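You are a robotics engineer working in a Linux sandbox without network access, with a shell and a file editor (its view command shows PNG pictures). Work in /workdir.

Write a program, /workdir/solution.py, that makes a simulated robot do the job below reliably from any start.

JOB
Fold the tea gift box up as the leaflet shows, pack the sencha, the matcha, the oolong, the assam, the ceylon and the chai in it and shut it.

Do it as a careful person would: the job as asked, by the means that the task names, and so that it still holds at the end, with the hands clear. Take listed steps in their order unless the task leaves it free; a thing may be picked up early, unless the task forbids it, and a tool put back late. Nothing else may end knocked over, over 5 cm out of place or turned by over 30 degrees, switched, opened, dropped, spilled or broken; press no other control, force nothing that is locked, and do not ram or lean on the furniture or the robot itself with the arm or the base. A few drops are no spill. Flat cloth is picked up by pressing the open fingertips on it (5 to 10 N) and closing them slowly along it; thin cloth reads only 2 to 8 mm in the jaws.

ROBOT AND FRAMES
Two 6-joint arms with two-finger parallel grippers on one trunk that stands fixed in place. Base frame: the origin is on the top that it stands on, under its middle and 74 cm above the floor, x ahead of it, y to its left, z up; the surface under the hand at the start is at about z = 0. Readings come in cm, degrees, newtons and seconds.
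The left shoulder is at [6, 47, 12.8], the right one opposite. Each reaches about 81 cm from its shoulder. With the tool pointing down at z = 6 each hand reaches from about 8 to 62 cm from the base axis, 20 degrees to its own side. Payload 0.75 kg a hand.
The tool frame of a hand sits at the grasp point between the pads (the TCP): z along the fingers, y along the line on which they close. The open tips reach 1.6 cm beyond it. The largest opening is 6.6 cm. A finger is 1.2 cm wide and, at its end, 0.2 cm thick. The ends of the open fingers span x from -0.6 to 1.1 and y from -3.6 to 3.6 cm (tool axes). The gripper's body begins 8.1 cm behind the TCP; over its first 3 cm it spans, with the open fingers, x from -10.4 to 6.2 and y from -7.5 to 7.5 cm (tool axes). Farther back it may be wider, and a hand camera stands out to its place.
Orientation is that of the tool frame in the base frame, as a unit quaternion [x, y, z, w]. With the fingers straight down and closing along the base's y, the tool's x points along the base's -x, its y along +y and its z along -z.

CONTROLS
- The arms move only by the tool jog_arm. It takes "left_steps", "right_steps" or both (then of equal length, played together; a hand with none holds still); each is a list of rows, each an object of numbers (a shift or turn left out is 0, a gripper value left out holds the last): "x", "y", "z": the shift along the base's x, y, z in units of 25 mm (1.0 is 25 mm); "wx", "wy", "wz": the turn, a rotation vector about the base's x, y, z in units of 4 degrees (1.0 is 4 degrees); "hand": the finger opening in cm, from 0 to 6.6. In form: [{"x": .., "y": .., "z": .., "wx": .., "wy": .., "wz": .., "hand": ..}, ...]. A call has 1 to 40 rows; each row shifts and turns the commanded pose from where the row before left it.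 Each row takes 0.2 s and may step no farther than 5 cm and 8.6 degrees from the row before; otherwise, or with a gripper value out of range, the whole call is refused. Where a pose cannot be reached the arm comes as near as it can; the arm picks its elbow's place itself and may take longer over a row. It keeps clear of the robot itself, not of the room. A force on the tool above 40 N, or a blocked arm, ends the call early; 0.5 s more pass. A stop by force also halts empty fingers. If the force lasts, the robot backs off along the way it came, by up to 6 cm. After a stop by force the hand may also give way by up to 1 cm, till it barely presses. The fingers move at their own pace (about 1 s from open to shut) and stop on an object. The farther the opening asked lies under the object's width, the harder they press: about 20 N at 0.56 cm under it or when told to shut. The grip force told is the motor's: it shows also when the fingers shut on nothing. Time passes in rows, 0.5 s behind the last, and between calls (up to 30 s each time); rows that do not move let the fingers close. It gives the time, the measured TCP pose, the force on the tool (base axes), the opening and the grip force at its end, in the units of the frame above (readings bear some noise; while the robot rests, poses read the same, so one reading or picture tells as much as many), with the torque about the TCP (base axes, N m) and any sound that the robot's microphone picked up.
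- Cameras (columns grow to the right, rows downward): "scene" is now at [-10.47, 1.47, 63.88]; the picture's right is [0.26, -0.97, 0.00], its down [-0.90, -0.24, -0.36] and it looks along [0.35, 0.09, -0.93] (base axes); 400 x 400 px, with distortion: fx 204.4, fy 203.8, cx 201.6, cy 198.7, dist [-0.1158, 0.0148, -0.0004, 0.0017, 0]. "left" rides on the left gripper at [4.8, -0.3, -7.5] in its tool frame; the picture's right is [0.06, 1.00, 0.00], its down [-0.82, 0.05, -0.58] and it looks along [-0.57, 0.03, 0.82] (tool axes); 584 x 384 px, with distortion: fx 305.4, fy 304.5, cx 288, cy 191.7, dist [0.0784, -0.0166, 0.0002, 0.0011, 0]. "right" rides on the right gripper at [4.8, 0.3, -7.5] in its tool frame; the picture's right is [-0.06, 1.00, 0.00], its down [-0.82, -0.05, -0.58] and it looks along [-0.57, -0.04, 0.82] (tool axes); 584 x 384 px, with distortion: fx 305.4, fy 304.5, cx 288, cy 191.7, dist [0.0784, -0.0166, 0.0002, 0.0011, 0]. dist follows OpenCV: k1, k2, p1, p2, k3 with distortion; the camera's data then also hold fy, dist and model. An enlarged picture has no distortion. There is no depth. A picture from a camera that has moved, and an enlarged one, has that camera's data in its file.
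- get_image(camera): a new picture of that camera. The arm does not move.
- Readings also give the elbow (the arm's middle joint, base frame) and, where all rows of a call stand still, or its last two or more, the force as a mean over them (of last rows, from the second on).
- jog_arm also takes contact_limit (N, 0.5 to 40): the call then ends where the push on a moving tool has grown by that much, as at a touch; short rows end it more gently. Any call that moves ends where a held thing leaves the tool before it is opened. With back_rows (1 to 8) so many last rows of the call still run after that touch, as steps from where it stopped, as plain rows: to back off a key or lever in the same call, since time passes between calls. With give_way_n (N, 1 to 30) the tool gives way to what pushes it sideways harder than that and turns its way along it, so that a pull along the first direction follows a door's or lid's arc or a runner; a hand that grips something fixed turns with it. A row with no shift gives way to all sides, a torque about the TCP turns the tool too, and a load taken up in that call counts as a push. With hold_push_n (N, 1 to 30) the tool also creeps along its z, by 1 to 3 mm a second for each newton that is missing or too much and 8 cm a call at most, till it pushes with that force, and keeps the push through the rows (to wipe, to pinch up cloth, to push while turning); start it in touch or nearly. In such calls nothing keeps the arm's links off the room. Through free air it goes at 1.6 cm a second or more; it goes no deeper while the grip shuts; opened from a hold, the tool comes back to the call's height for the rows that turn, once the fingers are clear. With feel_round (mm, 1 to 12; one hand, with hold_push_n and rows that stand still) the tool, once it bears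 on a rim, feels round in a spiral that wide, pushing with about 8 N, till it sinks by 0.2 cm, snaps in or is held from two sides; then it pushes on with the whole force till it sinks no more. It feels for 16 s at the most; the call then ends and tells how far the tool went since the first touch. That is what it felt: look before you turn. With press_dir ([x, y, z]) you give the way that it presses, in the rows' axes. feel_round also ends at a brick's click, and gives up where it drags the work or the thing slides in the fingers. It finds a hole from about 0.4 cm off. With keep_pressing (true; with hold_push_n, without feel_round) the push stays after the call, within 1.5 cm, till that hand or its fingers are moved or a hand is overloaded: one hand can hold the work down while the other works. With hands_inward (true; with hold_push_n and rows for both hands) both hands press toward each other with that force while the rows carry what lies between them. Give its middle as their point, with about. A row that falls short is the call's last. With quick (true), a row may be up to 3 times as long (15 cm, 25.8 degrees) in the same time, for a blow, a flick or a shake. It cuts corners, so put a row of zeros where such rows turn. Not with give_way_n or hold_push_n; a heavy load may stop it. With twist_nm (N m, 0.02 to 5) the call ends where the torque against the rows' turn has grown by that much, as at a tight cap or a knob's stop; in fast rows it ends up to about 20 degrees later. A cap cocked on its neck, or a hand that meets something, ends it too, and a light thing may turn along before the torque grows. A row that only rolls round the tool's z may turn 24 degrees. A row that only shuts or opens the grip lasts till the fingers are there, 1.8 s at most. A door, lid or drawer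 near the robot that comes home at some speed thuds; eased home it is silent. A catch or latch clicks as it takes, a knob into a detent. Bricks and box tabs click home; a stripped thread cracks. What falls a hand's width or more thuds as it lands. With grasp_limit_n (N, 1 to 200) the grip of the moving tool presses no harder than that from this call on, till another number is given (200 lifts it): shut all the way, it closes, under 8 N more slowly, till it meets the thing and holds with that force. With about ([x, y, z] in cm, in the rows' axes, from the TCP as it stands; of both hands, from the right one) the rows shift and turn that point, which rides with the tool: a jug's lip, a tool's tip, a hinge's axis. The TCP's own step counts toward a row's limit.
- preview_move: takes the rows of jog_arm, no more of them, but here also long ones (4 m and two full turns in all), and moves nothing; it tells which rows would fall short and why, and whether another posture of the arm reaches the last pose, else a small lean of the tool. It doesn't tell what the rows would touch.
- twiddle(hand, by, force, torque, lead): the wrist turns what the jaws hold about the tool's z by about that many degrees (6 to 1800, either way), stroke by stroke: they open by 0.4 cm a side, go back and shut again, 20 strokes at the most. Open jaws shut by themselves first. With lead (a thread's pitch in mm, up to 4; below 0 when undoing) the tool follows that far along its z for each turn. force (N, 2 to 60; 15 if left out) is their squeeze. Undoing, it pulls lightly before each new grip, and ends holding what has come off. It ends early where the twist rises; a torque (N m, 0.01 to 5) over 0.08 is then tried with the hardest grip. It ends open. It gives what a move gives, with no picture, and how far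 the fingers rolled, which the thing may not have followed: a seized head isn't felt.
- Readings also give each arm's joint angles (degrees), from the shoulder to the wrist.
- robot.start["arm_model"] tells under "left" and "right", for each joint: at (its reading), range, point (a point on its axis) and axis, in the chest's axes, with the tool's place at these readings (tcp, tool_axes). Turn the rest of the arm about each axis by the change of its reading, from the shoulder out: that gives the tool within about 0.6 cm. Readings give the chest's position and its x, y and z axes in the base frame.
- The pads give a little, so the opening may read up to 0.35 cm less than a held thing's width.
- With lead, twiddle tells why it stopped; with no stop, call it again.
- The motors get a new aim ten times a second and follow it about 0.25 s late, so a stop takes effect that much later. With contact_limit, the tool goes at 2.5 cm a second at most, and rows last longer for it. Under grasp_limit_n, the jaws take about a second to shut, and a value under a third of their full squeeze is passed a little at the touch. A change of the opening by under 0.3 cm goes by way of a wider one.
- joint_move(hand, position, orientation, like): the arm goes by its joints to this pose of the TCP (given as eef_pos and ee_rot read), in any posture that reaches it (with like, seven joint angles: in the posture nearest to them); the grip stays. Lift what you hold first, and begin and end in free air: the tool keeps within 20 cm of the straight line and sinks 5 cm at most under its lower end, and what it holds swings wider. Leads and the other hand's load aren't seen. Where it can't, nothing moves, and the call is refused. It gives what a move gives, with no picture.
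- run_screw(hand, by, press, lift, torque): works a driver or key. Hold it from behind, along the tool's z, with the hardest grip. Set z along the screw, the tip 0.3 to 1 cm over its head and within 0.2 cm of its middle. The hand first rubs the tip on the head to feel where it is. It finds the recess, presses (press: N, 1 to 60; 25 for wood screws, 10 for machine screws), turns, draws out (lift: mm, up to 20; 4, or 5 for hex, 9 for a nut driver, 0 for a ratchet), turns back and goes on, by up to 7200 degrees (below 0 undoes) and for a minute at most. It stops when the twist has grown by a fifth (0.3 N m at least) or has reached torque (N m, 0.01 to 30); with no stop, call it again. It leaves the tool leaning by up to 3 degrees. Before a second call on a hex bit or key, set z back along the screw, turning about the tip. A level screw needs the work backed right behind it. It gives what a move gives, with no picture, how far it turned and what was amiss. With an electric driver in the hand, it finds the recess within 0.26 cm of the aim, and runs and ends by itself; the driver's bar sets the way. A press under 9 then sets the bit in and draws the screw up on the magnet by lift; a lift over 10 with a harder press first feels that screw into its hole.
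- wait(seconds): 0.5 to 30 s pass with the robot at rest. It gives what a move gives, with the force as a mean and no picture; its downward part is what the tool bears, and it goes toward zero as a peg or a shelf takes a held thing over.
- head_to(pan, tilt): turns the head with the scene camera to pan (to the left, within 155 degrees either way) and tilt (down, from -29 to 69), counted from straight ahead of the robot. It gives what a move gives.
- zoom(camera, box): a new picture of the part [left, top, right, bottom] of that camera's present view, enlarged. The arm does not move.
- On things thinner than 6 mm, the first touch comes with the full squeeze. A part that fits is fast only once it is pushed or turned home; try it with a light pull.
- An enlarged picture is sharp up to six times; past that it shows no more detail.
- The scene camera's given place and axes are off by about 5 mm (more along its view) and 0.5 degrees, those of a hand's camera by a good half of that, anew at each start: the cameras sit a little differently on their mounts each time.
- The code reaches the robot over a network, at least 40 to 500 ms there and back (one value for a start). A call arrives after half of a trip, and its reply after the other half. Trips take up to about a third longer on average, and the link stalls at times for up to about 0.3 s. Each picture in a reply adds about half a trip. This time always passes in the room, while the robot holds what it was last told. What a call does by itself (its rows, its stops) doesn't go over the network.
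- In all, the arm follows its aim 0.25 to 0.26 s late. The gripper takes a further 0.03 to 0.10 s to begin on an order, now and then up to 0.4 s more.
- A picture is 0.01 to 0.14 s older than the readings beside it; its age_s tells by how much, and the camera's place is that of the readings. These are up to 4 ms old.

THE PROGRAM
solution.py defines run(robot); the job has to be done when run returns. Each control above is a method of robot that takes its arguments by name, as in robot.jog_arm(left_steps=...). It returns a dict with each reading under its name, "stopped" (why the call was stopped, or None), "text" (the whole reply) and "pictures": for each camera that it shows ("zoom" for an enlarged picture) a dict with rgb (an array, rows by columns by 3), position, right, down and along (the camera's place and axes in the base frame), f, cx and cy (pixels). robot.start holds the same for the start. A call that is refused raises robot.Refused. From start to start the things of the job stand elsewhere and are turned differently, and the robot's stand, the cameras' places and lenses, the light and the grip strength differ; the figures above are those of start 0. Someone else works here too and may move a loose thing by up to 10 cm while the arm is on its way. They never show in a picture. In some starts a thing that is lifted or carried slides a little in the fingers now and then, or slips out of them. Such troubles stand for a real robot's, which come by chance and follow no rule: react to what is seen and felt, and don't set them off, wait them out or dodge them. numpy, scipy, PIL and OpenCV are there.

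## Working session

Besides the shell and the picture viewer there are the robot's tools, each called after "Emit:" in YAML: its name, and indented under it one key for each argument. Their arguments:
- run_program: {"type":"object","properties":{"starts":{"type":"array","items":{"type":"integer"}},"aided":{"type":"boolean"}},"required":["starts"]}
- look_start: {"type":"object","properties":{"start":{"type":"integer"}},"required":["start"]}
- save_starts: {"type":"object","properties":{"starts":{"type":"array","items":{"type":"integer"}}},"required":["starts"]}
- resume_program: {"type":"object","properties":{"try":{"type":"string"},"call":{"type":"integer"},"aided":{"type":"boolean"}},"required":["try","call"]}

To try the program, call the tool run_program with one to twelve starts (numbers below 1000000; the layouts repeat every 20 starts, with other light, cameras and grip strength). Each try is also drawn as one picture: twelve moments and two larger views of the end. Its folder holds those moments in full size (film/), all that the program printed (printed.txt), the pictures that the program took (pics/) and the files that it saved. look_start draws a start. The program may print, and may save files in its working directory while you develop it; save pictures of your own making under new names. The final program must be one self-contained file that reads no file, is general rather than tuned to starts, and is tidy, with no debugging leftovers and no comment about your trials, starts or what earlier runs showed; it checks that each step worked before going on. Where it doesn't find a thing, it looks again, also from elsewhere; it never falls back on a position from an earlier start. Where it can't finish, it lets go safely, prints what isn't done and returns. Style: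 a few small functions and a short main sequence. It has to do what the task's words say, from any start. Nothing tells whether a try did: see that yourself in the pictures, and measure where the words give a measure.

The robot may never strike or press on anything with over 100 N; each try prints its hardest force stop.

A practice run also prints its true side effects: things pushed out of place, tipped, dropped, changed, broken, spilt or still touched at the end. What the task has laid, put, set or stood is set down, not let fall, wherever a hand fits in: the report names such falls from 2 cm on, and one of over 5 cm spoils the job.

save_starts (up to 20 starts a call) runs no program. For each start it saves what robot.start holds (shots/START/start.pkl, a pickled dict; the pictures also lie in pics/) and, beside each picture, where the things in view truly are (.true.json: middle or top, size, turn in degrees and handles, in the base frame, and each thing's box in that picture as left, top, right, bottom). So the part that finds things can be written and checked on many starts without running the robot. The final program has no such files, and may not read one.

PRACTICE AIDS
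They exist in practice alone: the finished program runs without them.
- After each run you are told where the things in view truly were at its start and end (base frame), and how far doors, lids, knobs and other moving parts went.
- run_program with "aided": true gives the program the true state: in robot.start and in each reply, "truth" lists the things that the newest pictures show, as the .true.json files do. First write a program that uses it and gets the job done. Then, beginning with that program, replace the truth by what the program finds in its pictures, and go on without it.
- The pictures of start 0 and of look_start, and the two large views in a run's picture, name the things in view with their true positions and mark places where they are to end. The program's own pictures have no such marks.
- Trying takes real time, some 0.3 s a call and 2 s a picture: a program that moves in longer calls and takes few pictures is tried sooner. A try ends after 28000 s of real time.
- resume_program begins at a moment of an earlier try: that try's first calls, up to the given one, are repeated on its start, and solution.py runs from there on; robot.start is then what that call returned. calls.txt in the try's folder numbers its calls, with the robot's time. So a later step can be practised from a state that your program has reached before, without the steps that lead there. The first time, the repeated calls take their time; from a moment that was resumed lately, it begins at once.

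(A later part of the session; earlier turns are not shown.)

Emit:
run_program:
  starts: [172,173,174,175,176,177,178,179,180,181,182,184]
  aided: true

```text
start 172: the program ran to its end; ended at 716 s after 312 calls; force stops 0; side effects: none; picture: runs/093_start172/film.png
truly, at the start (base frame, cm): tea gift box middle [16.9, 8.3, 0.2], turned -96.0 degrees; sencha middle [6.3, 29.7, 1.0], turned -136.0 degrees; tea gift box inside top [17.0, 8.3, 0.3], turned -96.0 degrees; matcha middle [6.0, -10.7, 1.0], turned -81.0 degrees; oolong middle [14.6, 30.6, 1.0], turned -64.0 degrees; assam middle [14.5, -9.8, 1.0], turned -93.0 degrees; ceylon middle [20.7, 26.6, 1.0], turned -86.0 degrees; chai middle [22.0, -12.4, 1.0], turned -82.0 degrees; tea gift box right back ear middle [24.5, -3.0, 0.2], turned to 0.0 degrees (shut 90.0, open 0.0); tea gift box right lid wing middle [33.3, -3.0, 0.2], turned to 0.0 degrees (shut 90.0, open 0.0); tea gift box back wall middle [25.7, 7.3, 0.2], turned to 0.0 degrees (shut 90.0, open 0.0); tea gift box lid middle [34.1, 6.4, 0.2], turned to 0.0 degrees (shut 90.0, open 0.0); tea gift box right side middle [15.7, -2.0, 0.2], turned to -0.0 degrees (shut 90.0, open 0.0); tea gift box lid flap middle [42.0, 5.5, 0.2], turned to -0.1 degrees (shut 90.0, open 0.0); box leaflet middle [52.8, 4.2, 13.4], turned -96.0 degrees; tea gift box left lid wing middle [35.4, 15.6, 0.2], turned to 0.0 degrees (shut 90.0, open 0.0)
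truly, at the end (base frame, cm): tea gift box middle [13.9, 9.3, 0.2], turned -97.0 degrees; tea gift box inside top [14.1, 9.2, 0.3], turned -97.0 degrees; tea gift box left side middle [15.0, 17.4, 2.4], turned to 89.6 degrees (shut 90.0, open 0.0); tea gift box left lid wing middle [15.4, 16.7, 2.8], turned to 96.1 degrees (shut 90.0, open 0.0); orange t-shirt middle [41.0, 52.4, 2.2], its own corners (two of the hem, then the upper outer ends) [[38.6, 57.4, 0.3], [41.6, 51.9, 0.2], [34.8, 49.1, 0.1], [52.5, 56.7, 0.2]], the middle of its top edge [44.5, 47.8, 0.2], 22% lying open; tea gift box back wall middle [20.7, 8.4, 2.4], turned to 87.3 degrees (shut 90.0, open 0.0); tea gift box lid middle [14.6, 9.2, 4.5], turned to 94.2 degrees (shut 90.0, open 0.0); tea gift box wall top middle [7.6, 10.1, 4.7], turned to 87.6 degrees (shut 90.0, open 0.0); tea gift box lid flap middle [8.5, 10.0, 2.5], turned to 85.4 degrees (shut 90.0, open 0.0); tea gift box right back ear middle [19.5, 2.9, 2.4], turned to 89.4 degrees (shut 90.0, open 0.0); tea gift box inner wall middle [8.0, 10.0, 2.5], turned to 91.5 degrees (shut 90.0, open 0.0); tea gift box right side middle [12.9, 1.2, 2.4], turned to 89.6 degrees (shut 90.0, open 0.0); tea gift box front wall middle [7.3, 10.1, 2.4], turned to 89.3 degrees (shut 90.0, open 0.0); tea gift box right lid wing middle [13.5, 1.8, 2.8], turned to 96.4 degrees (shut 90.0, open 0.0); box leaflet middle [52.9, 7.2, 13.3], turned -100.0 degrees; teal shorts middle [16.3, 70.5, 1.8], its own corners (two of the hem, then the upper outer ends) [[10.8, 71.4, 0.1], [20.4, 72.1, 0.1], [27.8, 71.3, 0.2], [20.8, 67.9, 0.1]], the middle of its top edge [28.2, 65.2, 0.6], 41% lying open
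truly, parts that move: tea gift box right back ear turns from 90 (shut) to 0 (open) degrees: 0 at the start, -19.4 to 93 on the way, 89.4 at the end; tea gift box right lid wing turns from 90 (shut) to 0 (open) degrees: 0 at the start, 0 to 172 on the way, 96.4 at the end; tea gift box back wall turns from 90 (shut) to 0 (open) degrees: 0 at the start, -2.1 to 90.6 on the way, 87.3 at the end; tea gift box lid turns from 90 (shut) to 0 (open) degrees: 0 at the start, -0.5 to 94.2 on the way, 94.2 at the end; tea gift box right side turns from 90 (shut) to 0 (open) degrees: -0 at the start, -0 to 143.2 on the way, 89.6 at the end; tea gift box lid flap turns from 90 (shut) to 0 (open) degrees: -0.1 at the start, -0.1 to 119.8 on the way, 85.4 at the end; tea gift box left lid wing turns from 90 (shut) to 0 (open) degrees: 0 at the start, 0 to 172 on the way, 96.1 at the end; tea gift box left side turns from 90 (shut) to 0 (open) degrees: -0 at the start, -0 to 145.9 on the way, 89.6 at the end

start 173: the program ran to its end; ended at 650 s after 310 calls; force stops 1, the hardest at 40 N; side effects: none; picture: runs/093_start173/film.png
truly, at the start (base frame, cm): tea gift box middle [16.5, 4.8, 0.2], turned -97.0 degrees; sencha middle [5.3, 27.3, 1.0], turned -110.0 degrees; tea gift box inside top [16.6, 4.8, 0.3], turned -97.0 degrees; matcha middle [2.6, -10.8, 1.0], turned -93.0 degrees; oolong middle [12.5, 29.1, 1.0], turned -69.0 degrees; assam middle [10.7, -16.1, 1.0], turned -100.0 degrees; ceylon middle [19.4, 29.3, 1.0], turned -93.0 degrees; chai middle [24.0, -14.8, 1.0], turned -103.0 degrees; tea gift box back wall middle [25.3, 3.8, 0.2], turned to 0.0 degrees (shut 90.0, open 0.0); tea gift box lid middle [33.7, 2.7, 0.2],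 turned to 0.0 degrees (shut 90.0, open 0.0); tea gift box right lid wing middle [32.8, -6.6, 0.2], turned to 0.0 degrees (shut 90.0, open 0.0); tea gift box right back ear middle [24.0, -6.6, 0.2], turned to 0.0 degrees (shut 90.0, open 0.0); tea gift box left lid wing middle [35.1, 12.0, 0.2], turned to 0.0 degrees (shut 90.0, open 0.0); tea gift box lid flap middle [41.5, 1.8, 0.2], turned to -0.1 degrees (shut 90.0, open 0.0); tea gift box left back ear middle [26.5, 14.1, 0.2], turned to 0.0 degrees (shut 90.0, open 0.0); orange t-shirt middle [41.0, 52.3, 2.2], its own corners (two of the hem, then the upper outer ends) [[38.7, 57.3, 0.3], [41.6, 51.9, 0.2], [34.8, 49.1, 0.1], [52.5, 56.7, 0.2]], the middle of its top edge [44.5, 47.8, 0.2], 22% lying open
truly, at the end (base frame, cm): tea gift box middle [14.6, 9.6, 0.2], turned -98.0 degrees; tea gift box inside top [14.8, 9.6, 0.3], turned -98.0 degrees; tea gift box left side middle [15.7, 17.7, 2.4], turned to 89.3 degrees (shut 90.0, open 0.0); tea gift box left lid wing middle [16.1, 17.0, 2.9], turned to 96.1 degrees (shut 90.0, open 0.0); orange t-shirt middle [41.0, 52.3, 2.2], its own corners (two of the hem, then the upper outer ends) [[38.7, 57.3, 0.3], [41.6, 51.9, 0.2], [34.8, 49.1, 0.1], [52.5, 56.7, 0.2]], the middle of its top edge [44.5, 47.8, 0.2], 22% lying open; tea gift box back wall middle [21.3, 8.7, 2.4], turned to 87.3 degrees (shut 90.0, open 0.0); tea gift box lid middle [15.3, 9.5, 4.6], turned to 93.6 degrees (shut 90.0, open 0.0); tea gift box wall top middle [8.3, 10.4, 4.7], turned to 86.6 degrees (shut 90.0, open 0.0); tea gift box lid flap middle [9.2, 10.3, 2.6], turned to 86.0 degrees (shut 90.0, open 0.0); tea gift box inner wall middle [8.7, 10.4, 2.5], turned to 92.5 degrees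 (shut 90.0, open 0.0); tea gift box front wall middle [8.0, 10.5, 2.4], turned to 89.3 degrees (shut 90.0, open 0.0); tea gift box right back ear middle [20.2, 3.2, 2.4], turned to 89.4 degrees (shut 90.0, open 0.0); tea gift box right side middle [13.5, 1.5, 2.4], turned to 89.3 degrees (shut 90.0, open 0.0); tea gift box right lid wing middle [14.1, 2.1, 2.9], turned to 95.9 degrees (shut 90.0, open 0.0); box leaflet middle [54.2, 5.7, 13.3], turned -103.0 degrees; teal shorts middle [16.4, 70.5, 1.8], its own corners (two of the hem, then the upper outer ends) [[10.8, 71.4, 0.1], [20.5, 72.1, 0.1], [27.8, 71.3, 0.2], [20.8, 67.9, 0.1]], the middle of its top edge [28.2, 65.2, 0.6], 41% lying open
truly, parts that move: tea gift box back wall turns from 90 (shut) to 0 (open) degrees: 0 at the start, -2.1 to 90.6 on the way, 87.3 at the end; tea gift box lid turns from 90 (shut) to 0 (open) degrees: 0 at the start, -0.4 to 93.6 on the way, 93.6 at the end; tea gift box right lid wing turns from 90 (shut) to 0 (open) degrees: 0 at the start, 0 to 172 on the way, 95.9 at the end; tea gift box right back ear turns from 90 (shut) to 0 (open) degrees: 0 at the start, -17.6 to 93.6 on the way, 89.4 at the end; tea gift box left lid wing turns from 90 (shut) to 0 (open) degrees: 0 at the start, 0 to 172 on the way, 96.1 at the end; tea gift box lid flap turns from 90 (shut) to 0 (open) degrees: -0.1 at the start, -0.3 to 113.4 on the way, 86 at the end; tea gift box left back ear turns from 90 (shut) to 0 (open) degrees: 0 at the start, -23.6 to 90.8 on the way, 89.4 at the end; tea gift box right side turns from 90 (shut) to 0 (open) degrees: -0 at the start, -0 to 142.5 on the way, 89.3 at the end

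start 174: the program ran to its end; ended at 622 s after 307 calls; force stops 0; side effects: none; picture: runs/093_start174/film.png
truly, at the start (base frame, cm): tea gift box middle [16.9, 9.9, 0.2], turned -91.0 degrees; sencha middle [2.6, 27.0, 1.0], turned -78.0 degrees; tea gift box inside top [17.1, 9.9, 0.3], turned -91.0 degrees; matcha middle [3.1, -9.6, 1.0], turned -95.0 degrees; oolong middle [12.0, 29.4, 1.0], turned -89.0 degrees; assam middle [13.9, -14.5, 1.0], turned -84.0 degrees; ceylon middle [21.6, 30.4, 1.0], turned -107.0 degrees; chai middle [22.4, -12.3, 1.0], turned -114.0 degrees; orange t-shirt middle [41.0, 52.3, 2.2], its own corners (two of the hem, then the upper outer ends) [[38.7, 57.3, 0.3], [41.6, 51.9, 0.2], [34.8, 49.1, 0.1], [52.5, 56.7, 0.2]], the middle of its top edge [44.5, 47.8, 0.2], 22% lying open; tea gift box left back ear middle [25.9, 20.2, 0.2], turned to 0.0 degrees (shut 90.0, open 0.0); tea gift box left lid wing middle [34.6, 19.1, 0.2], turned to 0.0 degrees (shut 90.0, open 0.0); tea gift box left side middle [17.0, 20.4, 0.2], turned to -0.0 degrees (shut 90.0, open 0.0); tea gift box left front ear middle [7.8, 20.4, 0.2], turned to -0.0 degrees (shut 90.0, open 0.0); tea gift box back wall middle [25.8, 9.8, 0.2], turned to 0.0 degrees (shut 90.0, open 0.0); tea gift box lid middle [34.2, 9.7, 0.2], turned to 0.0 degrees (shut 90.0, open 0.0); box leaflet middle [53.1, 9.5, 13.4], turned -91.0 degrees
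truly, at the end (base frame, cm): tea gift box middle [13.7, 9.6, 0.2], turned -93.0 degrees; tea gift box inside top [13.9, 9.6, 0.3], turned -93.0 degrees; tea gift box left side middle [14.2, 17.8, 2.4], turned to 89.4 degrees (shut 90.0, open 0.0); tea gift box left lid wing middle [14.6, 17.2, 2.8], turned to 91.9 degrees (shut 90.0, open 0.0); orange t-shirt middle [41.0, 52.3, 2.2], its own corners (two of the hem, then the upper outer ends) [[38.7, 57.3, 0.3], [41.6, 51.9, 0.2], [34.8, 49.1, 0.1], [52.5, 56.7, 0.2]], the middle of its top edge [44.5, 47.8, 0.2], 22% lying open; tea gift box back wall middle [20.5, 9.2, 2.4], turned to 87.3 degrees (shut 90.0, open 0.0); tea gift box lid middle [14.4, 9.6, 4.5], turned to 93.9 degrees (shut 90.0, open 0.0); tea gift box right side middle [13.3, 1.4, 2.4], turned to 89.4 degrees (shut 90.0, open 0.0); tea gift box right lid wing middle [13.8, 1.9, 2.8], turned to 92.4 degrees (shut 90.0, open 0.0); tea gift box wall top middle [7.4, 9.9, 4.7], turned to 86.6 degrees (shut 90.0, open 0.0); tea gift box right back ear middle [19.8, 3.6, 2.4], turned to 89.5 degrees (shut 90.0, open 0.0); tea gift box lid flap middle [8.2, 9.9, 2.6], turned to 85.7 degrees (shut 90.0, open 0.0); tea gift box inner wall middle [7.8, 9.9, 2.5], turned to 92.4 degrees (shut 90.0, open 0.0); tea gift box front wall middle [7.1, 10.0, 2.4], turned to 89.3 degrees (shut 90.0, open 0.0); box leaflet middle [52.1, 9.9, 13.3], turned -93.0 degrees; teal shorts middle [16.4, 70.5, 1.8], its own corners (two of the hem, then the upper outer ends) [[10.8, 71.4, 0.1], [20.5, 72.1, 0.1], [27.8, 71.3, 0.2], [20.8, 67.9, 0.1]], the middle of its top edge [28.2, 65.2, 0.6], 41% lying open
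truly, parts that move: tea gift box left back ear turns from 90 (shut) to 0 (open) degrees: 0 at the start, -32.3 to 92.1 on the way, 89.4 at the end; tea gift box left lid wing turns from 90 (shut) to 0 (open) degrees: 0 at the start, 0 to 165 on the way, 91.9 at the end; tea gift box left side turns from 90 (shut) to 0 (open) degrees: -0 at the start, -0 to 147.8 on the way, 89.4 at the end; tea gift box left front ear turns from 90 (shut) to 0 (open) degrees: -0 at the start, -32.3 to 115.5 on the way, 89.6 at the end; tea gift box back wall turns from 90 (shut) to 0 (open) degrees: 0 at the start, -3.2 to 90.6 on the way, 87.3 at the end; tea gift box lid turns from 90 (shut) to 0 (open) degrees: 0 at the start, -0.6 to 93.9 on the way, 93.9 at the end; tea gift box right side turns from 90 (shut) to 0 (open) degrees: -0 at the start, -0 to 144.2 on the way, 89.4 at the end; tea gift box right front ear turns from 90 (shut) to 0 (open) degrees: -0 at the start, -22.1 to 115.6 on the way, 89.6 at the end

start 175: the program ran to its end; ended at 603 s after 292 calls; force stops 0; side effects: none; picture: runs/093_start175/film.png
truly, at the start (base frame, cm): tea gift box middle [16.7, 6.9, 0.2], turned -81.0 degrees; sencha middle [6.7, 29.8, 1.0], turned -87.0 degrees; tea gift box inside top [16.9, 7.0, 0.3], turned -81.0 degrees; matcha middle [3.1, -14.5, 1.0], turned -75.0 degrees; oolong middle [12.9, 30.8, 1.0], turned -99.0 degrees; assam middle [14.2, -16.1, 1.0], turned -87.0 degrees; ceylon middle [23.2, 27.3, 1.0], turned -66.0 degrees; chai middle [23.3, -11.9, 1.0], turned -90.0 degrees; tea gift box right back ear middle [27.2, -1.9, 0.2], turned to 0.0 degrees (shut 90.0, open 0.0); tea gift box back wall middle [25.6, 8.4, 0.2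], turned to 0.0 degrees (shut 90.0, open 0.0); tea gift box right lid wing middle [35.6, 0.5, 0.2], turned to 0.0 degrees (shut 90.0, open 0.0); tea gift box lid middle [33.9, 9.7, 0.2], turned to 0.0 degrees (shut 90.0, open 0.0); tea gift box right side middle [18.4, -3.3, 0.2], turned to -0.0 degrees (shut 90.0, open 0.0); tea gift box lid flap middle [41.7, 11.0, 0.2], turned to -0.1 degrees (shut 90.0, open 0.0); tea gift box left back ear middle [23.8, 18.6, 0.2], turned to 0.0 degrees (shut 90.0, open 0.0); tea gift box left lid wing middle [32.6, 19.0, 0.2], turned to 0.0 degrees (shut 90.0, open 0.0)
truly, at the end (base frame, cm): tea gift box middle [13.0, 9.6, 0.2], turned -95.0 degrees; tea gift box inside top [13.2, 9.6, 0.3], turned -95.0 degrees; tea gift box left side middle [13.8, 17.7, 2.4], turned to 89.7 degrees (shut 90.0, open 0.0); tea gift box left lid wing middle [14.2, 17.2, 2.7], turned to 91.5 degrees (shut 90.0, open 0.0); orange t-shirt middle [41.0, 52.3, 2.2], its own corners (two of the hem, then the upper outer ends) [[38.7, 57.3, 0.3], [41.6, 51.9, 0.2], [34.8, 49.1, 0.1], [52.5, 56.7, 0.2]], the middle of its top edge [44.5, 47.8, 0.2], 22% lying open; tea gift box back wall middle [19.8, 9.0, 2.4], turned to 87.4 degrees (shut 90.0, open 0.0); tea gift box lid middle [13.7, 9.5, 4.4], turned to 95.1 degrees (shut 90.0, open 0.0); tea gift box right back ear middle [18.9, 3.4, 2.4], turned to 89.4 degrees (shut 90.0, open 0.0); tea gift box right side middle [12.3, 1.4, 2.4], turned to 89.7 degrees (shut 90.0, open 0.0); tea gift box right lid wing middle [12.9, 1.9, 2.7], turned to 91.1 degrees (shut 90.0, open 0.0); tea gift box wall top middle [6.7, 10.1, 4.7], turned to 85.3 degrees (shut 90.0, open 0.0); tea gift box lid flap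 middle [7.5, 10.0, 2.3], turned to 84.4 degrees (shut 90.0, open 0.0); tea gift box inner wall middle [7.1, 10.1, 2.5], turned to 93.8 degrees (shut 90.0, open 0.0); tea gift box front wall middle [6.4, 10.1, 2.4], turned to 89.4 degrees (shut 90.0, open 0.0); box leaflet middle [51.1, 13.7, 13.3], turned -84.0 degrees; teal shorts middle [16.4, 70.5, 1.8], its own corners (two of the hem, then the upper outer ends) [[10.8, 71.4, 0.1], [20.5, 72.1, 0.1], [27.8, 71.3, 0.2], [20.8, 67.9, 0.1]], the middle of its top edge [28.2, 65.2, 0.6], 41% lying open
truly, parts that move: tea gift box right back ear turns from 90 (shut) to 0 (open) degrees: 0 at the start, -23.4 to 94.8 on the way, 89.4 at the end; tea gift box back wall turns from 90 (shut) to 0 (open) degrees: 0 at the start, -3.6 to 90.6 on the way, 87.4 at the end; tea gift box right lid wing turns from 90 (shut) to 0 (open) degrees: 0 at the start, 0 to 165 on the way, 91.1 at the end; tea gift box lid turns from 90 (shut) to 0 (open) degrees: 0 at the start, -1 to 95.1 on the way, 95.1 at the end; tea gift box right side turns from 90 (shut) to 0 (open) degrees: -0 at the start, -0 to 144.7 on the way, 89.7 at the end; tea gift box lid flap turns from 90 (shut) to 0 (open) degrees: -0.1 at the start, -0.1 to 114.2 on the way, 84.4 at the end; tea gift box left back ear turns from 90 (shut) to 0 (open) degrees: 0 at the start, -29 to 93.3 on the way, 89.4 at the end; tea gift box left lid wing turns from 90 (shut) to 0 (open) degrees: 0 at the start, 0 to 165.5 on the way, 91.5 at the end

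start 176: the program ran to its end; ended at 644 s after 296 calls; force stops 0; side effects: none; picture: runs/093_start176/film.png
truly, at the start (base frame, cm): tea gift box middle [17.1, 9.4, 0.2], turned -94.0 degrees; sencha middle [7.4, 27.8, 1.0], turned -94.0 degrees; tea gift box inside top [17.3, 9.3, 0.3], turned -94.0 degrees; matcha middle [3.7, -16.4, 1.0], turned -121.0 degrees; oolong middle [13.0, 26.1, 1.0], turned -92.0 degrees; assam middle [14.3, -10.9, 1.0], turned -114.0 degrees; ceylon middle [22.3, 29.2, 1.0], turned -103.0 degrees; chai middle [24.1, -11.7, 1.0], turned -109.0 degrees; tea gift box right back ear middle [25.2, -1.7, 0.2], turned to 0.0 degrees (shut 90.0, open 0.0); tea gift box right lid wing middle [33.9, -1.4, 0.2], turned to 0.0 degrees (shut 90.0, open 0.0); tea gift box back wall middle [26.0, 8.7, 0.2], turned to 0.0 degrees (shut 90.0, open 0.0); tea gift box lid middle [34.4, 8.0, 0.2], turned to 0.0 degrees (shut 90.0, open 0.0); tea gift box right side middle [16.3, -1.0, 0.2], turned to -0.0 degrees (shut 90.0, open 0.0); tea gift box lid flap middle [42.3, 7.4, 0.2], turned to -0.1 degrees (shut 90.0, open 0.0); box leaflet middle [53.2, 6.5, 13.4], turned -94.0 degrees; tea gift box left lid wing middle [35.4, 17.3, 0.2], turned to 0.0 degrees (shut 90.0, open 0.0)
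truly, at the end (base frame, cm): tea gift box middle [15.4, 11.1, 0.2], turned -96.0 degrees; tea gift box inside top [15.6, 11.1, 0.3], turned -96.0 degrees; tea gift box left lid wing middle [16.6, 18.6, 3.0], turned to 94.7 degrees (shut 90.0, open 0.0); tea gift box left side middle [16.2, 19.2, 2.4], turned to 89.9 degrees (shut 90.0, open 0.0); tea gift box left back ear middle [22.3, 16.1, 2.4], turned to 89.4 degrees (shut 90.0, open 0.0); orange t-shirt middle [41.0, 52.3, 2.2], its own corners (two of the hem, then the upper outer ends) [[38.7, 57.3, 0.3], [41.6, 51.9, 0.2], [34.8, 49.1, 0.1], [52.5, 56.7, 0.2]], the middle of its top edge [44.5, 47.8, 0.2], 22% lying open; tea gift box back wall middle [22.2, 10.5, 2.4], turned to 87.2 degrees (shut 90.0, open 0.0); tea gift box lid middle [16.1, 11.1, 4.6], turned to 92.8 degrees (shut 90.0, open 0.0); tea gift box wall top middle [9.1, 11.7, 4.7], turned to 86.5 degrees (shut 90.0, open 0.0); tea gift box lid flap middle [9.9, 11.7, 2.8], turned to 86.7 degrees (shut 90.0, open 0.0); tea gift box inner wall middle [9.5, 11.7, 2.5], turned to 92.6 degrees (shut 90.0, open 0.0); tea gift box front wall middle [8.8, 11.8, 2.4], turned to 89.3 degrees (shut 90.0, open 0.0); tea gift box right lid wing middle [15.1, 3.4, 3.0], turned to 89.6 degrees (shut 90.0, open 0.0); tea gift box right side middle [14.6, 3.0, 2.4], turned to 89.1 degrees (shut 90.0, open 0.0); tea gift box right back ear middle [21.2, 4.9, 2.4], turned to 89.4 degrees (shut 90.0, open 0.0); box leaflet middle [54.1, 9.6, 13.3], turned -95.0 degrees
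truly, parts that move: tea gift box right back ear turns from 90 (shut) to 0 (open) degrees: 0 at the start, -14.4 to 94.9 on the way, 89.4 at the end; tea gift box right lid wing turns from 90 (shut) to 0 (open) degrees: 0 at the start, 0 to 161.6 on the way, 89.6 at the end; tea gift box back wall turns from 90 (shut) to 0 (open) degrees: 0 at the start, -2.1 to 90.6 on the way, 87.2 at the end; tea gift box lid turns from 90 (shut) to 0 (open) degrees: 0 at the start, -0.4 to 92.8 on the way, 92.8 at the end; tea gift box right side turns from 90 (shut) to 0 (open) degrees: -0 at the start, -0 to 141.4 on the way, 89.1 at the end; tea gift box lid flap turns from 90 (shut) to 0 (open) degrees: -0.1 at the start, -0.1 to 120.9 on the way, 86.7 at the end; tea gift box left lid wing turns from 90 (shut) to 0 (open) degrees: 0 at the start, 0 to 170.2 on the way, 94.7 at the end; tea gift box left side turns from 90 (shut) to 0 (open) degrees: -0 at the start, -0 to 145.9 on the way, 89.9 at the end

start 177: the program ran to its end; ended at 675 s after 294 calls; force stops 0; side effects: none; picture: runs/093_start177/film.png
truly, at the start (base frame, cm): tea gift box middle [17.0, 3.1, 0.2], turned -85.0 degrees; sencha middle [6.6, 30.2, 1.0], turned -122.0 degrees; tea gift box inside top [17.2, 3.2, 0.3], turned -85.0 degrees; matcha middle [3.5, -13.8, 1.0], turned -94.0 degrees; oolong middle [15.3, 30.8, 1.0], turned -103.0 degrees; assam middle [10.5, -14.8, 1.0], turned -95.0 degrees; ceylon middle [22.1, 26.4, 1.0], turned -85.0 degrees; chai middle [19.9, -14.0, 1.0], turned -94.0 degrees; tea gift box back wall middle [25.9, 3.9, 0.2], turned to 0.0 degrees (shut 90.0, open 0.0); tea gift box right back ear middle [26.7, -6.5, 0.2], turned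 to 0.0 degrees (shut 90.0, open 0.0); tea gift box lid middle [34.3, 4.6, 0.2], turned to 0.0 degrees (shut 90.0, open 0.0); tea gift box right lid wing middle [35.3, -4.8, 0.2], turned to 0.0 degrees (shut 90.0, open 0.0); tea gift box right side middle [17.9, -7.2, 0.2], turned to -0.0 degrees (shut 90.0, open 0.0); tea gift box lid flap middle [42.2, 5.2, 0.2], turned to -0.1 degrees (shut 90.0, open 0.0); tea gift box left lid wing middle [33.8, 13.9, 0.2], turned to 0.0 degrees (shut 90.0, open 0.0); tea gift box left back ear middle [25.0, 14.2, 0.2], turned to 0.0 degrees (shut 90.0, open 0.0)
truly, at the end (base frame, cm): tea gift box middle [14.4, 10.1, 0.2], turned -100.0 degrees; tea gift box inside top [14.6, 10.0, 0.3], turned -100.0 degrees; tea gift box left side middle [15.9, 18.1, 2.4], turned to 89.6 degrees (shut 90.0, open 0.0); tea gift box left lid wing middle [16.2, 17.4, 2.8], turned to 93.7 degrees (shut 90.0, open 0.0); orange t-shirt middle [41.0, 52.3, 2.2], its own corners (two of the hem, then the upper outer ends) [[38.7, 57.3, 0.3], [41.6, 51.9, 0.2], [34.8, 49.1, 0.1], [52.5, 56.7, 0.2]], the middle of its top edge [44.5, 47.8, 0.2], 22% lying open; tea gift box lid middle [15.1, 9.9, 4.5], turned to 93.8 degrees (shut 90.0, open 0.0); tea gift box back wall middle [21.1, 8.9, 2.4], turned to 87.4 degrees (shut 90.0, open 0.0); tea gift box wall top middle [8.2, 11.2, 4.7], turned to 85.4 degrees (shut 90.0, open 0.0); tea gift box lid flap middle [9.0, 11.0, 2.6], turned to 85.8 degrees (shut 90.0, open 0.0); tea gift box right back ear middle [19.7, 3.4, 2.4], turned to 90.1 degrees (shut 90.0, open 0.0); tea gift box inner wall middle [8.6, 11.1, 2.5], turned to 93.7 degrees (shut 90.0, open 0.0); tea gift box front wall middle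 [7.9, 11.2, 2.4], turned to 89.4 degrees (shut 90.0, open 0.0); tea gift box right side middle [13.0, 2.0, 2.4], turned to 89.6 degrees (shut 90.0, open 0.0); tea gift box right lid wing middle [13.6, 2.6, 2.9], turned to 97.0 degrees (shut 90.0, open 0.0); teal shorts middle [16.4, 70.5, 1.8], its own corners (two of the hem, then the upper outer ends) [[10.8, 71.4, 0.1], [20.5, 72.1, 0.1], [27.8, 71.3, 0.2], [20.8, 67.9, 0.1]], the middle of its top edge [28.2, 65.2, 0.6], 41% lying open; box leaflet middle [51.6, 6.6, 13.3], turned -89.0 degrees
truly, parts that move: tea gift box back wall turns from 90 (shut) to 0 (open) degrees: 0 at the start, -4.6 to 90.7 on the way, 87.4 at the end; tea gift box right back ear turns from 90 (shut) to 0 (open) degrees: 0 at the start, -27.6 to 95.3 on the way, 90.1 at the end; tea gift box lid turns from 90 (shut) to 0 (open) degrees: 0 at the start, -0.6 to 93.8 on the way, 93.8 at the end; tea gift box right lid wing turns from 90 (shut) to 0 (open) degrees: 0 at the start, 0 to 172 on the way, 97 at the end; tea gift box right side turns from 90 (shut) to 0 (open) degrees: -0 at the start, -0 to 146.2 on the way, 89.6 at the end; tea gift box lid flap turns from 90 (shut) to 0 (open) degrees: -0.1 at the start, -0.1 to 122.4 on the way, 85.8 at the end; tea gift box left lid wing turns from 90 (shut) to 0 (open) degrees: 0 at the start, 0 to 169.2 on the way, 93.7 at the end; tea gift box left back ear turns from 90 (shut) to 0 (open) degrees: 0 at the start, -42.7 to 94.2 on the way, 90.4 at the end

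start 178: the program ran to its end; ended at 644 s after 292 calls; force stops 0; side effects: none; picture: runs/093_start178/film.png
truly, at the start (base frame, cm): tea gift box middle [16.5, 8.6, 0.2], turned -96.0 degrees; sencha middle [3.8, 27.6, 1.0], turned -71.0 degrees; tea gift box inside top [16.6, 8.5, 0.3], turned -96.0 degrees; matcha middle [3.8, -13.7, 1.0], turned -103.0 degrees; oolong middle [15.1, 26.7, 1.0], turned -93.0 degrees; assam middle [14.8, -14.3, 1.0], turned -84.0 degrees; ceylon middle [21.3, 30.8, 1.0], turned -97.0 degrees; chai middle [22.7, -16.1, 1.0], turned -93.0 degrees; tea gift box right lid wing middle [33.0, -2.6, 0.2], turned to 0.0 degrees (shut 90.0, open 0.0); tea gift box right back ear middle [24.2, -2.7, 0.2], turned to 0.0 degrees (shut 90.0, open 0.0); tea gift box back wall middle [25.3, 7.6, 0.2], turned to 0.0 degrees (shut 90.0, open 0.0); tea gift box lid middle [33.7, 6.7, 0.2], turned to 0.0 degrees (shut 90.0, open 0.0); tea gift box lid flap middle [41.6, 5.9, 0.2], turned to -0.1 degrees (shut 90.0, open 0.0); tea gift box right side middle [15.4, -1.8, 0.2], turned to -0.0 degrees (shut 90.0, open 0.0); orange t-shirt middle [41.0, 52.4, 2.2], its own corners (two of the hem, then the upper outer ends) [[38.6, 57.4, 0.3], [41.6, 51.9, 0.2], [34.8, 49.1, 0.1], [52.5, 56.7, 0.2]], the middle of its top edge [44.5, 47.8, 0.2], 22% lying open; tea gift box left lid wing middle [35.0, 16.0, 0.2], turned to 0.0 degrees (shut 90.0, open 0.0)
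truly, at the end (base frame, cm): tea gift box middle [13.7, 8.5, 0.2], turned -92.0 degrees; tea gift box inside top [13.8, 8.5, 0.3], turned -92.0 degrees; tea gift box left side middle [14.0, 16.6, 2.4], turned to 89.6 degrees (shut 90.0, open 0.0); tea gift box left lid wing middle [14.4, 16.0, 2.7], turned to 96.3 degrees (shut 90.0, open 0.0); tea gift box back wall middle [20.4, 8.2, 2.4], turned to 87.4 degrees (shut 90.0, open 0.0); orange t-shirt middle [41.0, 52.4, 2.2], its own corners (two of the hem, then the upper outer ends) [[38.6, 57.4, 0.3], [41.6, 51.9, 0.2], [34.8, 49.1, 0.1], [52.5, 56.7, 0.2]], the middle of its top edge [44.5, 47.8, 0.2], 22% lying open; tea gift box lid middle [14.4, 8.4, 4.4], turned to 94.8 degrees (shut 90.0, open 0.0); tea gift box right side middle [13.4, 0.3, 2.4], turned to 89.6 degrees (shut 90.0, open 0.0); tea gift box right lid wing middle [13.9, 0.9, 2.7], turned to 95.1 degrees (shut 90.0, open 0.0); tea gift box right back ear middle [19.8, 2.6, 2.4], turned to 89.7 degrees (shut 90.0, open 0.0); tea gift box wall top middle [7.3, 8.7, 4.7], turned to 85.9 degrees (shut 90.0, open 0.0); tea gift box lid flap middle [8.1, 8.7, 2.4], turned to 84.8 degrees (shut 90.0, open 0.0); tea gift box inner wall middle [7.7, 8.7, 2.5], turned to 93.2 degrees (shut 90.0, open 0.0); tea gift box front wall middle [7.0, 8.7, 2.4], turned to 89.4 degrees (shut 90.0, open 0.0); box leaflet middle [53.0, 5.6, 13.3], turned -96.0 degrees; teal shorts middle [16.3, 70.5, 1.8], its own corners (two of the hem, then the upper outer ends) [[10.8, 71.4, 0.1], [20.4, 72.1, 0.1], [27.8, 71.3, 0.2], [20.8, 67.9, 0.1]], the middle of its top edge [28.2, 65.2, 0.6], 41% lying open
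truly, parts that move: tea gift box right lid wing turns from 90 (shut) to 0 (open) degrees: 0 at the start, 0 to 170.9 on the way, 95.1 at the end; tea gift box right back ear turns from 90 (shut) to 0 (open) degrees: 0 at the start, -22.1 to 94.8 on the way, 89.7 at the end; tea gift box back wall turns from 90 (shut) to 0 (open) degrees: 0 at the start, -3.8 to 90.7 on the way, 87.4 at the end; tea gift box lid turns from 90 (shut) to 0 (open) degrees: 0 at the start, -0.3 to 94.8 on the way, 94.8 at the end; tea gift box lid flap turns from 90 (shut) to 0 (open) degrees: -0.1 at the start, -0.1 to 115.7 on the way, 84.8 at the end; tea gift box right side turns from 90 (shut) to 0 (open) degrees: -0 at the start, -0 to 144.2 on the way, 89.6 at the end; tea gift box left lid wing turns from 90 (shut) to 0 (open) degrees: 0 at the start, 0 to 172 on the way, 96.3 at the end; tea gift box left side turns from 90 (shut) to 0 (open) degrees: -0 at the start, -0 to 147.2 on the way, 89.6 at the end

start 179: the program ran to its end; ended at 614 s after 295 calls; force stops 0; side effects: none; picture: runs/093_start179/film.png
truly, at the start (base frame, cm): tea gift box middle [17.0, 12.0, 0.2], turned -90.0 degrees; sencha middle [4.1, 28.8, 1.0], turned -78.0 degrees; tea gift box inside top [17.2, 12.0, 0.3], turned -90.0 degrees; matcha middle [4.3, -9.8, 1.0], turned -133.0 degrees; oolong middle [11.0, 30.8, 1.0], turned -69.0 degrees; assam middle [13.5, -10.3, 1.0], turned -88.0 degrees; ceylon middle [24.2, 29.9, 1.0], turned -94.0 degrees; chai middle [23.3, -10.5, 1.0], turned -100.0 degrees; orange t-shirt middle [41.0, 52.3, 2.2], its own corners (two of the hem, then the upper outer ends) [[38.7, 57.3, 0.3], [41.6, 51.9, 0.2], [34.8, 49.1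, 0.1], [52.5, 56.7, 0.2]], the middle of its top edge [44.5, 47.8, 0.2], 22% lying open; tea gift box left back ear middle [25.9, 22.3, 0.2], turned to 0.0 degrees (shut 90.0, open 0.0); tea gift box left lid wing middle [34.6, 21.2, 0.2], turned to 0.0 degrees (shut 90.0, open 0.0); tea gift box left side middle [17.0, 22.4, 0.2], turned to -0.0 degrees (shut 90.0, open 0.0); teal shorts middle [16.4, 70.5, 1.8], its own corners (two of the hem, then the upper outer ends) [[10.8, 71.4, 0.1], [20.5, 72.1, 0.1], [27.8, 71.3, 0.2], [20.8, 67.9, 0.1]], the middle of its top edge [28.2, 65.2, 0.6], 41% lying open; tea gift box left front ear middle [7.9, 22.4, 0.2], turned to -0.0 degrees (shut 90.0, open 0.0); tea gift box back wall middle [25.9, 11.9, 0.2], turned to 0.0 degrees (shut 90.0, open 0.0); tea gift box lid middle [34.3, 11.9, 0.2], turned to 0.0 degrees (shut 90.0, open 0.0)
truly, at the end (base frame, cm): tea gift box middle [14.0, 10.2, 0.2], turned -97.0 degrees; tea gift box inside top [14.2, 10.2, 0.3], turned -97.0 degrees; tea gift box left side middle [15.0, 18.3, 2.4], turned to 89.7 degrees (shut 90.0, open 0.0); tea gift box left lid wing middle [15.4, 17.7, 2.7], turned to 93.9 degrees (shut 90.0, open 0.0); orange t-shirt middle [41.0, 52.3, 2.2], its own corners (two of the hem, then the upper outer ends) [[38.7, 57.3, 0.3], [41.6, 51.9, 0.2], [34.8, 49.1, 0.1], [52.5, 56.7, 0.2]], the middle of its top edge [44.5, 47.8, 0.2], 22% lying open; tea gift box back wall middle [20.7, 9.4, 2.4], turned to 87.4 degrees (shut 90.0, open 0.0); tea gift box lid middle [14.7, 10.1, 4.4], turned to 95.0 degrees (shut 90.0, open 0.0); tea gift box wall top middle [7.7, 11.0, 4.7], turned to 87.2 degrees (shut 90.0, open 0.0); tea gift box lid flap middle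 [8.5, 10.9, 2.3], turned to 84.6 degrees (shut 90.0, open 0.0); tea gift box inner wall middle [8.1, 11.0, 2.5], turned to 91.9 degrees (shut 90.0, open 0.0); tea gift box right back ear middle [19.6, 3.9, 2.4], turned to 89.4 degrees (shut 90.0, open 0.0); tea gift box front wall middle [7.3, 11.1, 2.4], turned to 89.4 degrees (shut 90.0, open 0.0); tea gift box right side middle [13.0, 2.1, 2.4], turned to 89.7 degrees (shut 90.0, open 0.0); tea gift box right lid wing middle [13.5, 2.7, 2.7], turned to 95.4 degrees (shut 90.0, open 0.0); box leaflet middle [52.4, 12.2, 13.3], turned -92.0 degrees; teal shorts middle [16.4, 70.5, 1.8], its own corners (two of the hem, then the upper outer ends) [[10.8, 71.4, 0.1], [20.5, 72.1, 0.1], [27.8, 71.3, 0.2], [20.8, 67.9, 0.1]], the middle of its top edge [28.2, 65.2, 0.6], 41% lying open
truly, parts that move: tea gift box left back ear turns from 90 (shut) to 0 (open) degrees: 0 at the start, -53.1 to 93.6 on the way, 89.4 at the end; tea gift box left lid wing turns from 90 (shut) to 0 (open) degrees: 0 at the start, 0 to 168.8 on the way, 93.9 at the end; tea gift box left side turns from 90 (shut) to 0 (open) degrees: -0 at the start, -0 to 153.1 on the way, 89.7 at the end; tea gift box left front ear turns from 90 (shut) to 0 (open) degrees: -0 at the start, -53.1 to 126.5 on the way, 89.6 at the end; tea gift box back wall turns from 90 (shut) to 0 (open) degrees: 0 at the start, -3.9 to 90.6 on the way, 87.4 at the end; tea gift box lid turns from 90 (shut) to 0 (open) degrees: 0 at the start, -0.4 to 95 on the way, 95 at the end; tea gift box right side turns from 90 (shut) to 0 (open) degrees: -0 at the start, -0 to 140.4 on the way, 89.7 at the end; tea gift box right front ear turns from 90 (shut) to 0 (open) degrees: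 -0 at the start, -12.5 to 104.5 on the way, 89.6 at the end

start 180: the program ran to its end; ended at 761 s after 299 calls; force stops 0; side effects: none; picture: runs/093_start180/film.png
truly, at the start (base frame, cm): tea gift box middle [16.6, 12.4, 0.2], turned -92.0 degrees; sencha middle [3.8, 29.4, 1.0], turned -82.0 degrees; tea gift box inside top [16.7, 12.4, 0.3], turned -92.0 degrees; matcha middle [5.5, -12.2, 1.0], turned -81.0 degrees; oolong middle [11.9, 30.7, 1.0], turned -87.0 degrees; assam middle [12.4, -15.6, 1.0], turned -68.0 degrees; ceylon middle [22.6, 30.3, 1.0], turned -87.0 degrees; chai middle [21.3, -9.7, 1.0], turned -67.0 degrees; tea gift box right back ear middle [25.1, 1.7, 0.2], turned to 0.0 degrees (shut 90.0, open 0.0); tea gift box right lid wing middle [33.9, 2.4, 0.2], turned to 0.0 degrees (shut 90.0, open 0.0); tea gift box back wall middle [25.5, 12.1, 0.2], turned to 0.0 degrees (shut 90.0, open 0.0); tea gift box lid middle [33.9, 11.8, 0.2], turned to 0.0 degrees (shut 90.0, open 0.0); tea gift box right side middle [16.2, 1.9, 0.2], turned to -0.0 degrees (shut 90.0, open 0.0); tea gift box lid flap middle [41.8, 11.6, 0.2], turned to -0.1 degrees (shut 90.0, open 0.0); box leaflet middle [52.7, 11.2, 13.4], turned -92.0 degrees; tea gift box left lid wing middle [34.4, 21.2, 0.2], turned to 0.0 degrees (shut 90.0, open 0.0)
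truly, at the end (base frame, cm): tea gift box middle [12.7, 10.0, 0.2], turned -98.0 degrees; tea gift box inside top [12.8, 10.0, 0.3], turned -98.0 degrees; tea gift box left side middle [13.8, 18.1, 2.4], turned to 89.7 degrees (shut 90.0, open 0.0); tea gift box left lid wing middle [14.2, 17.5, 2.7], turned to 93.0 degrees (shut 90.0, open 0.0); tea gift box left back ear middle [19.7, 14.7, 2.4], turned to 89.4 degrees (shut 90.0, open 0.0); orange t-shirt middle [41.0, 52.3, 2.2], its own corners (two of the hem, then the upper outer ends) [[38.7, 57.3, 0.3], [41.6, 51.9, 0.2], [34.8, 49.1, 0.1], [52.5, 56.7, 0.2]], the middle of its top edge [44.5, 47.8, 0.2], 22% lying open; tea gift box back wall middle [19.4, 9.1, 2.4], turned to 87.4 degrees (shut 90.0, open 0.0); tea gift box lid middle [13.4, 9.9, 4.4], turned to 95.0 degrees (shut 90.0, open 0.0); tea gift box wall top middle [6.4, 10.9, 4.7], turned to 84.6 degrees (shut 90.0, open 0.0); tea gift box lid flap middle [7.2, 10.8, 2.3], turned to 84.6 degrees (shut 90.0, open 0.0); tea gift box inner wall middle [6.7, 10.9, 2.5], turned to 94.5 degrees (shut 90.0, open 0.0); tea gift box right back ear middle [18.2, 3.6, 2.4], turned to 89.4 degrees (shut 90.0, open 0.0); tea gift box front wall middle [6.0, 11.0, 2.4], turned to 89.4 degrees (shut 90.0, open 0.0); tea gift box right side middle [11.5, 2.0, 2.4], turned to 89.7 degrees (shut 90.0, open 0.0); tea gift box right lid wing middle [12.1, 2.6, 2.7], turned to 97.2 degrees (shut 90.0, open 0.0); box leaflet middle [52.1, 12.0, 13.3], turned -93.0 degrees
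truly, parts that move: tea gift box right back ear turns from 90 (shut) to 0 (open) degrees: 0 at the start, -22.2 to 95.4 on the way, 89.4 at the end; tea gift box right lid wing turns from 90 (shut) to 0 (open) degrees: 0 at the start, 0 to 172 on the way, 97.2 at the end; tea gift box back wall turns from 90 (shut) to 0 (open) degrees: 0 at the start, -2.6 to 90.6 on the way, 87.4 at the end; tea gift box lid turns from 90 (shut) to 0 (open) degrees: 0 at the start, -0.6 to 95 on the way, 95 at the end; tea gift box right side turns from 90 (shut) to 0 (open) degrees: -0 at the start, -0 to 144.2 on the way, 89.7 at the end; tea gift box lid flap turns from 90 (shut) to 0 (open) degrees: -0.1 at the start, -0.1 to 122.2 on the way, 84.6 at the end; tea gift box left lid wing turns from 90 (shut) to 0 (open) degrees: 0 at the start, 0 to 166.6 on the way, 93 at the end; tea gift box left side turns from 90 (shut) to 0 (open) degrees: -0 at the start, -0 to 147.4 on the way, 89.7 at the end

start 181: the program ran to its end; ended at 627 s after 290 calls; force stops 0; side effects: none; picture: runs/093_start181/film.png
truly, at the start (base frame, cm): tea gift box middle [16.7, 9.0, 0.2], turned -87.0 degrees; sencha middle [6.4, 29.3, 1.0], turned -135.0 degrees; tea gift box inside top [16.9, 9.0, 0.3], turned -87.0 degrees; matcha middle [4.8, -11.7, 1.0], turned -106.0 degrees; oolong middle [15.0, 28.7, 1.0], turned -110.0 degrees; assam middle [11.3, -13.6, 1.0], turned -99.0 degrees; ceylon middle [24.8, 28.7, 1.0], turned -88.0 degrees; chai middle [21.3, -14.9, 1.0], turned -101.0 degrees; tea gift box right back ear middle [26.1, -0.9, 0.2], turned to 0.0 degrees (shut 90.0, open 0.0); tea gift box right lid wing middle [34.8, 0.6, 0.2], turned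 to 0.0 degrees (shut 90.0, open 0.0); tea gift box back wall middle [25.6, 9.5, 0.2], turned to 0.0 degrees (shut 90.0, open 0.0); tea gift box lid middle [34.0, 10.0, 0.2], turned to 0.0 degrees (shut 90.0, open 0.0); tea gift box right side middle [17.3, -1.4, 0.2], turned to -0.0 degrees (shut 90.0, open 0.0); tea gift box lid flap middle [41.9, 10.4, 0.2], turned to -0.1 degrees (shut 90.0, open 0.0); box leaflet middle [52.8, 11.0, 13.4], turned -87.0 degrees; tea gift box left lid wing middle [33.8, 19.3, 0.2], turned to 0.0 degrees (shut 90.0, open 0.0)
truly, at the end (base frame, cm): tea gift box middle [13.2, 9.9, 0.2], turned -99.0 degrees; tea gift box inside top [13.3, 9.8, 0.3], turned -99.0 degrees; tea gift box left side middle [14.5, 17.9, 2.4], turned to 89.8 degrees (shut 90.0, open 0.0); tea gift box left lid wing middle [14.9, 17.3, 2.6], turned to 91.9 degrees (shut 90.0, open 0.0); tea gift box left back ear middle [20.3, 14.4, 2.4], turned to 89.4 degrees (shut 90.0, open 0.0); orange t-shirt middle [41.0, 52.4, 2.2], its own corners (two of the hem, then the upper outer ends) [[38.6, 57.4, 0.3], [41.6, 51.9, 0.2], [34.8, 49.1, 0.1], [52.5, 56.7, 0.2]], the middle of its top edge [44.5, 47.8, 0.2], 22% lying open; tea gift box back wall middle [19.8, 8.8, 2.4], turned to 87.4 degrees (shut 90.0, open 0.0); tea gift box lid middle [13.9, 9.7, 4.3], turned to 95.6 degrees (shut 90.0, open 0.0); tea gift box right back ear middle [18.5, 3.3, 2.4], turned to 89.4 degrees (shut 90.0, open 0.0); tea gift box wall top middle [6.9, 10.9, 4.7], turned to 86.6 degrees (shut 90.0, open 0.0); tea gift box lid flap middle [7.7, 10.7, 2.2], turned to 84.0 degrees (shut 90.0, open 0.0); tea gift box inner wall middle [7.3, 10.8, 2.5], turned to 92.5 degrees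 (shut 90.0, open 0.0); tea gift box right side middle [11.9, 1.8, 2.4], turned to 89.7 degrees (shut 90.0, open 0.0); tea gift box right lid wing middle [12.5, 2.4, 2.6], turned to 96.4 degrees (shut 90.0, open 0.0); tea gift box front wall middle [6.6, 10.9, 2.4], turned to 89.4 degrees (shut 90.0, open 0.0); box leaflet middle [51.6, 12.1, 13.3], turned -90.0 degrees
truly, parts that move: tea gift box right back ear turns from 90 (shut) to 0 (open) degrees: 0 at the start, -17.6 to 95.8 on the way, 89.4 at the end; tea gift box right lid wing turns from 90 (shut) to 0 (open) degrees: 0 at the start, 0 to 172 on the way, 96.4 at the end; tea gift box back wall turns from 90 (shut) to 0 (open) degrees: 0 at the start, -2.2 to 90.7 on the way, 87.4 at the end; tea gift box lid turns from 90 (shut) to 0 (open) degrees: 0 at the start, -0.8 to 95.7 on the way, 95.6 at the end; tea gift box right side turns from 90 (shut) to 0 (open) degrees: -0 at the start, -0 to 142.5 on the way, 89.7 at the end; tea gift box lid flap turns from 90 (shut) to 0 (open) degrees: -0.1 at the start, -0.1 to 117.2 on the way, 84 at the end; tea gift box left lid wing turns from 90 (shut) to 0 (open) degrees: 0 at the start, 0 to 165.2 on the way, 91.9 at the end; tea gift box left side turns from 90 (shut) to 0 (open) degrees: -0 at the start, -0 to 146.9 on the way, 89.8 at the end

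start 182: the program ran to its end; ended at 606 s after 295 calls; force stops 0; side effects: none; picture: runs/093_start182/film.png
truly, at the start (base frame, cm): tea gift box middle [16.7, 5.4, 0.2], turned -91.0 degrees; sencha middle [5.3, 26.4, 1.0], turned -97.0 degrees; tea gift box inside top [16.8, 5.4, 0.3], turned -91.0 degrees; matcha middle [4.4, -10.4, 1.0], turned -111.0 degrees; oolong middle [12.0, 27.4, 1.0], turned -90.0 degrees; assam middle [10.9, -14.1, 1.0], turned -83.0 degrees; ceylon middle [23.8, 27.2, 1.0], turned -76.0 degrees; chai middle [21.9, -13.2, 1.0], turned -77.0 degrees; tea gift box right back ear middle [25.3, -5.2, 0.2], turned to 0.0 degrees (shut 90.0, open 0.0); tea gift box right lid wing middle [34.1, -4.3, 0.2], turned to 0.0 degrees (shut 90.0, open 0.0); tea gift box back wall middle [25.6, 5.2, 0.2], turned to 0.0 degrees (shut 90.0, open 0.0); tea gift box lid middle [34.0, 5.0, 0.2], turned to 0.0 degrees (shut 90.0, open 0.0); tea gift box right side middle [16.5, -5.0, 0.2], turned to -0.0 degrees (shut 90.0, open 0.0); tea gift box lid flap middle [41.9, 4.9, 0.2], turned to -0.1 degrees (shut 90.0, open 0.0); tea gift box left lid wing middle [34.5, 14.4, 0.2], turned to 0.0 degrees (shut 90.0, open 0.0); tea gift box left back ear middle [25.8, 15.6, 0.2], turned to 0.0 degrees (shut 90.0, open 0.0)
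truly, at the end (base frame, cm): tea gift box middle [13.6, 9.2, 0.2], turned -95.0 degrees; tea gift box inside top [13.8, 9.2, 0.3], turned -95.0 degrees; tea gift box left side middle [14.3, 17.3, 2.4], turned to 89.7 degrees (shut 90.0, open 0.0); tea gift box left lid wing middle [14.8, 16.7, 2.7], turned to 95.2 degrees (shut 90.0, open 0.0); orange t-shirt middle [41.0, 52.4, 2.2], its own corners (two of the hem, then the upper outer ends) [[38.6, 57.4, 0.3], [41.6, 51.9, 0.2], [34.8, 49.1, 0.1], [52.5, 56.7, 0.2]], the middle of its top edge [44.5, 47.8, 0.2], 22% lying open; tea gift box back wall middle [20.4, 8.6, 2.4], turned to 87.4 degrees (shut 90.0, open 0.0); tea gift box lid middle [14.3, 9.1, 4.4], turned to 95.1 degrees (shut 90.0, open 0.0); tea gift box right back ear middle [19.5, 3.1, 2.4], turned to 89.4 degrees (shut 90.0, open 0.0); tea gift box right side middle [12.9, 1.1, 2.4], turned to 89.7 degrees (shut 90.0, open 0.0); tea gift box right lid wing middle [13.5, 1.5, 2.7], turned to 89.2 degrees (shut 90.0, open 0.0); tea gift box wall top middle [7.3, 9.7, 4.7], turned to 87.1 degrees (shut 90.0, open 0.0); tea gift box lid flap middle [8.1, 9.7, 2.3], turned to 84.5 degrees (shut 90.0, open 0.0); tea gift box inner wall middle [7.7, 9.7, 2.5], turned to 91.9 degrees (shut 90.0, open 0.0); tea gift box front wall middle [7.0, 9.8, 2.4], turned to 89.3 degrees (shut 90.0, open 0.0); teal shorts middle [16.3, 70.5, 1.8], its own corners (two of the hem, then the upper outer ends) [[10.8, 71.4, 0.1], [20.4, 72.1, 0.1], [27.8, 71.3, 0.2], [20.8, 67.9, 0.1]], the middle of its top edge [28.2, 65.2, 0.6], 41% lying open; box leaflet middle [51.6, 5.1, 13.3], turned -94.0 degrees
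truly, parts that move: tea gift box right back ear turns from 90 (shut) to 0 (open) degrees: 0 at the start, -22.7 to 94.2 on the way, 89.4 at the end; tea gift box right lid wing turns from 90 (shut) to 0 (open) degrees: 0 at the start, 0 to 160.8 on the way, 89.2 at the end; tea gift box back wall turns from 90 (shut) to 0 (open) degrees: 0 at the start, -3.2 to 90.6 on the way, 87.4 at the end; tea gift box lid turns from 90 (shut) to 0 (open) degrees: 0 at the start, -0.3 to 95.1 on the way, 95.1 at the end; tea gift box right side turns from 90 (shut) to 0 (open) degrees: -0 at the start, -0 to 144.4 on the way, 89.7 at the end; tea gift box lid flap turns from 90 (shut) to 0 (open) degrees: -0.1 at the start, -0.1 to 114.7 on the way, 84.5 at the end; tea gift box left lid wing turns from 90 (shut) to 0 (open) degrees: 0 at the start, 0 to 172 on the way, 95.2 at the end; tea gift box left back ear turns from 90 (shut) to 0 (open) degrees: 0 at the start, -26.9 to 93.4 on the way, 89.4 at the end

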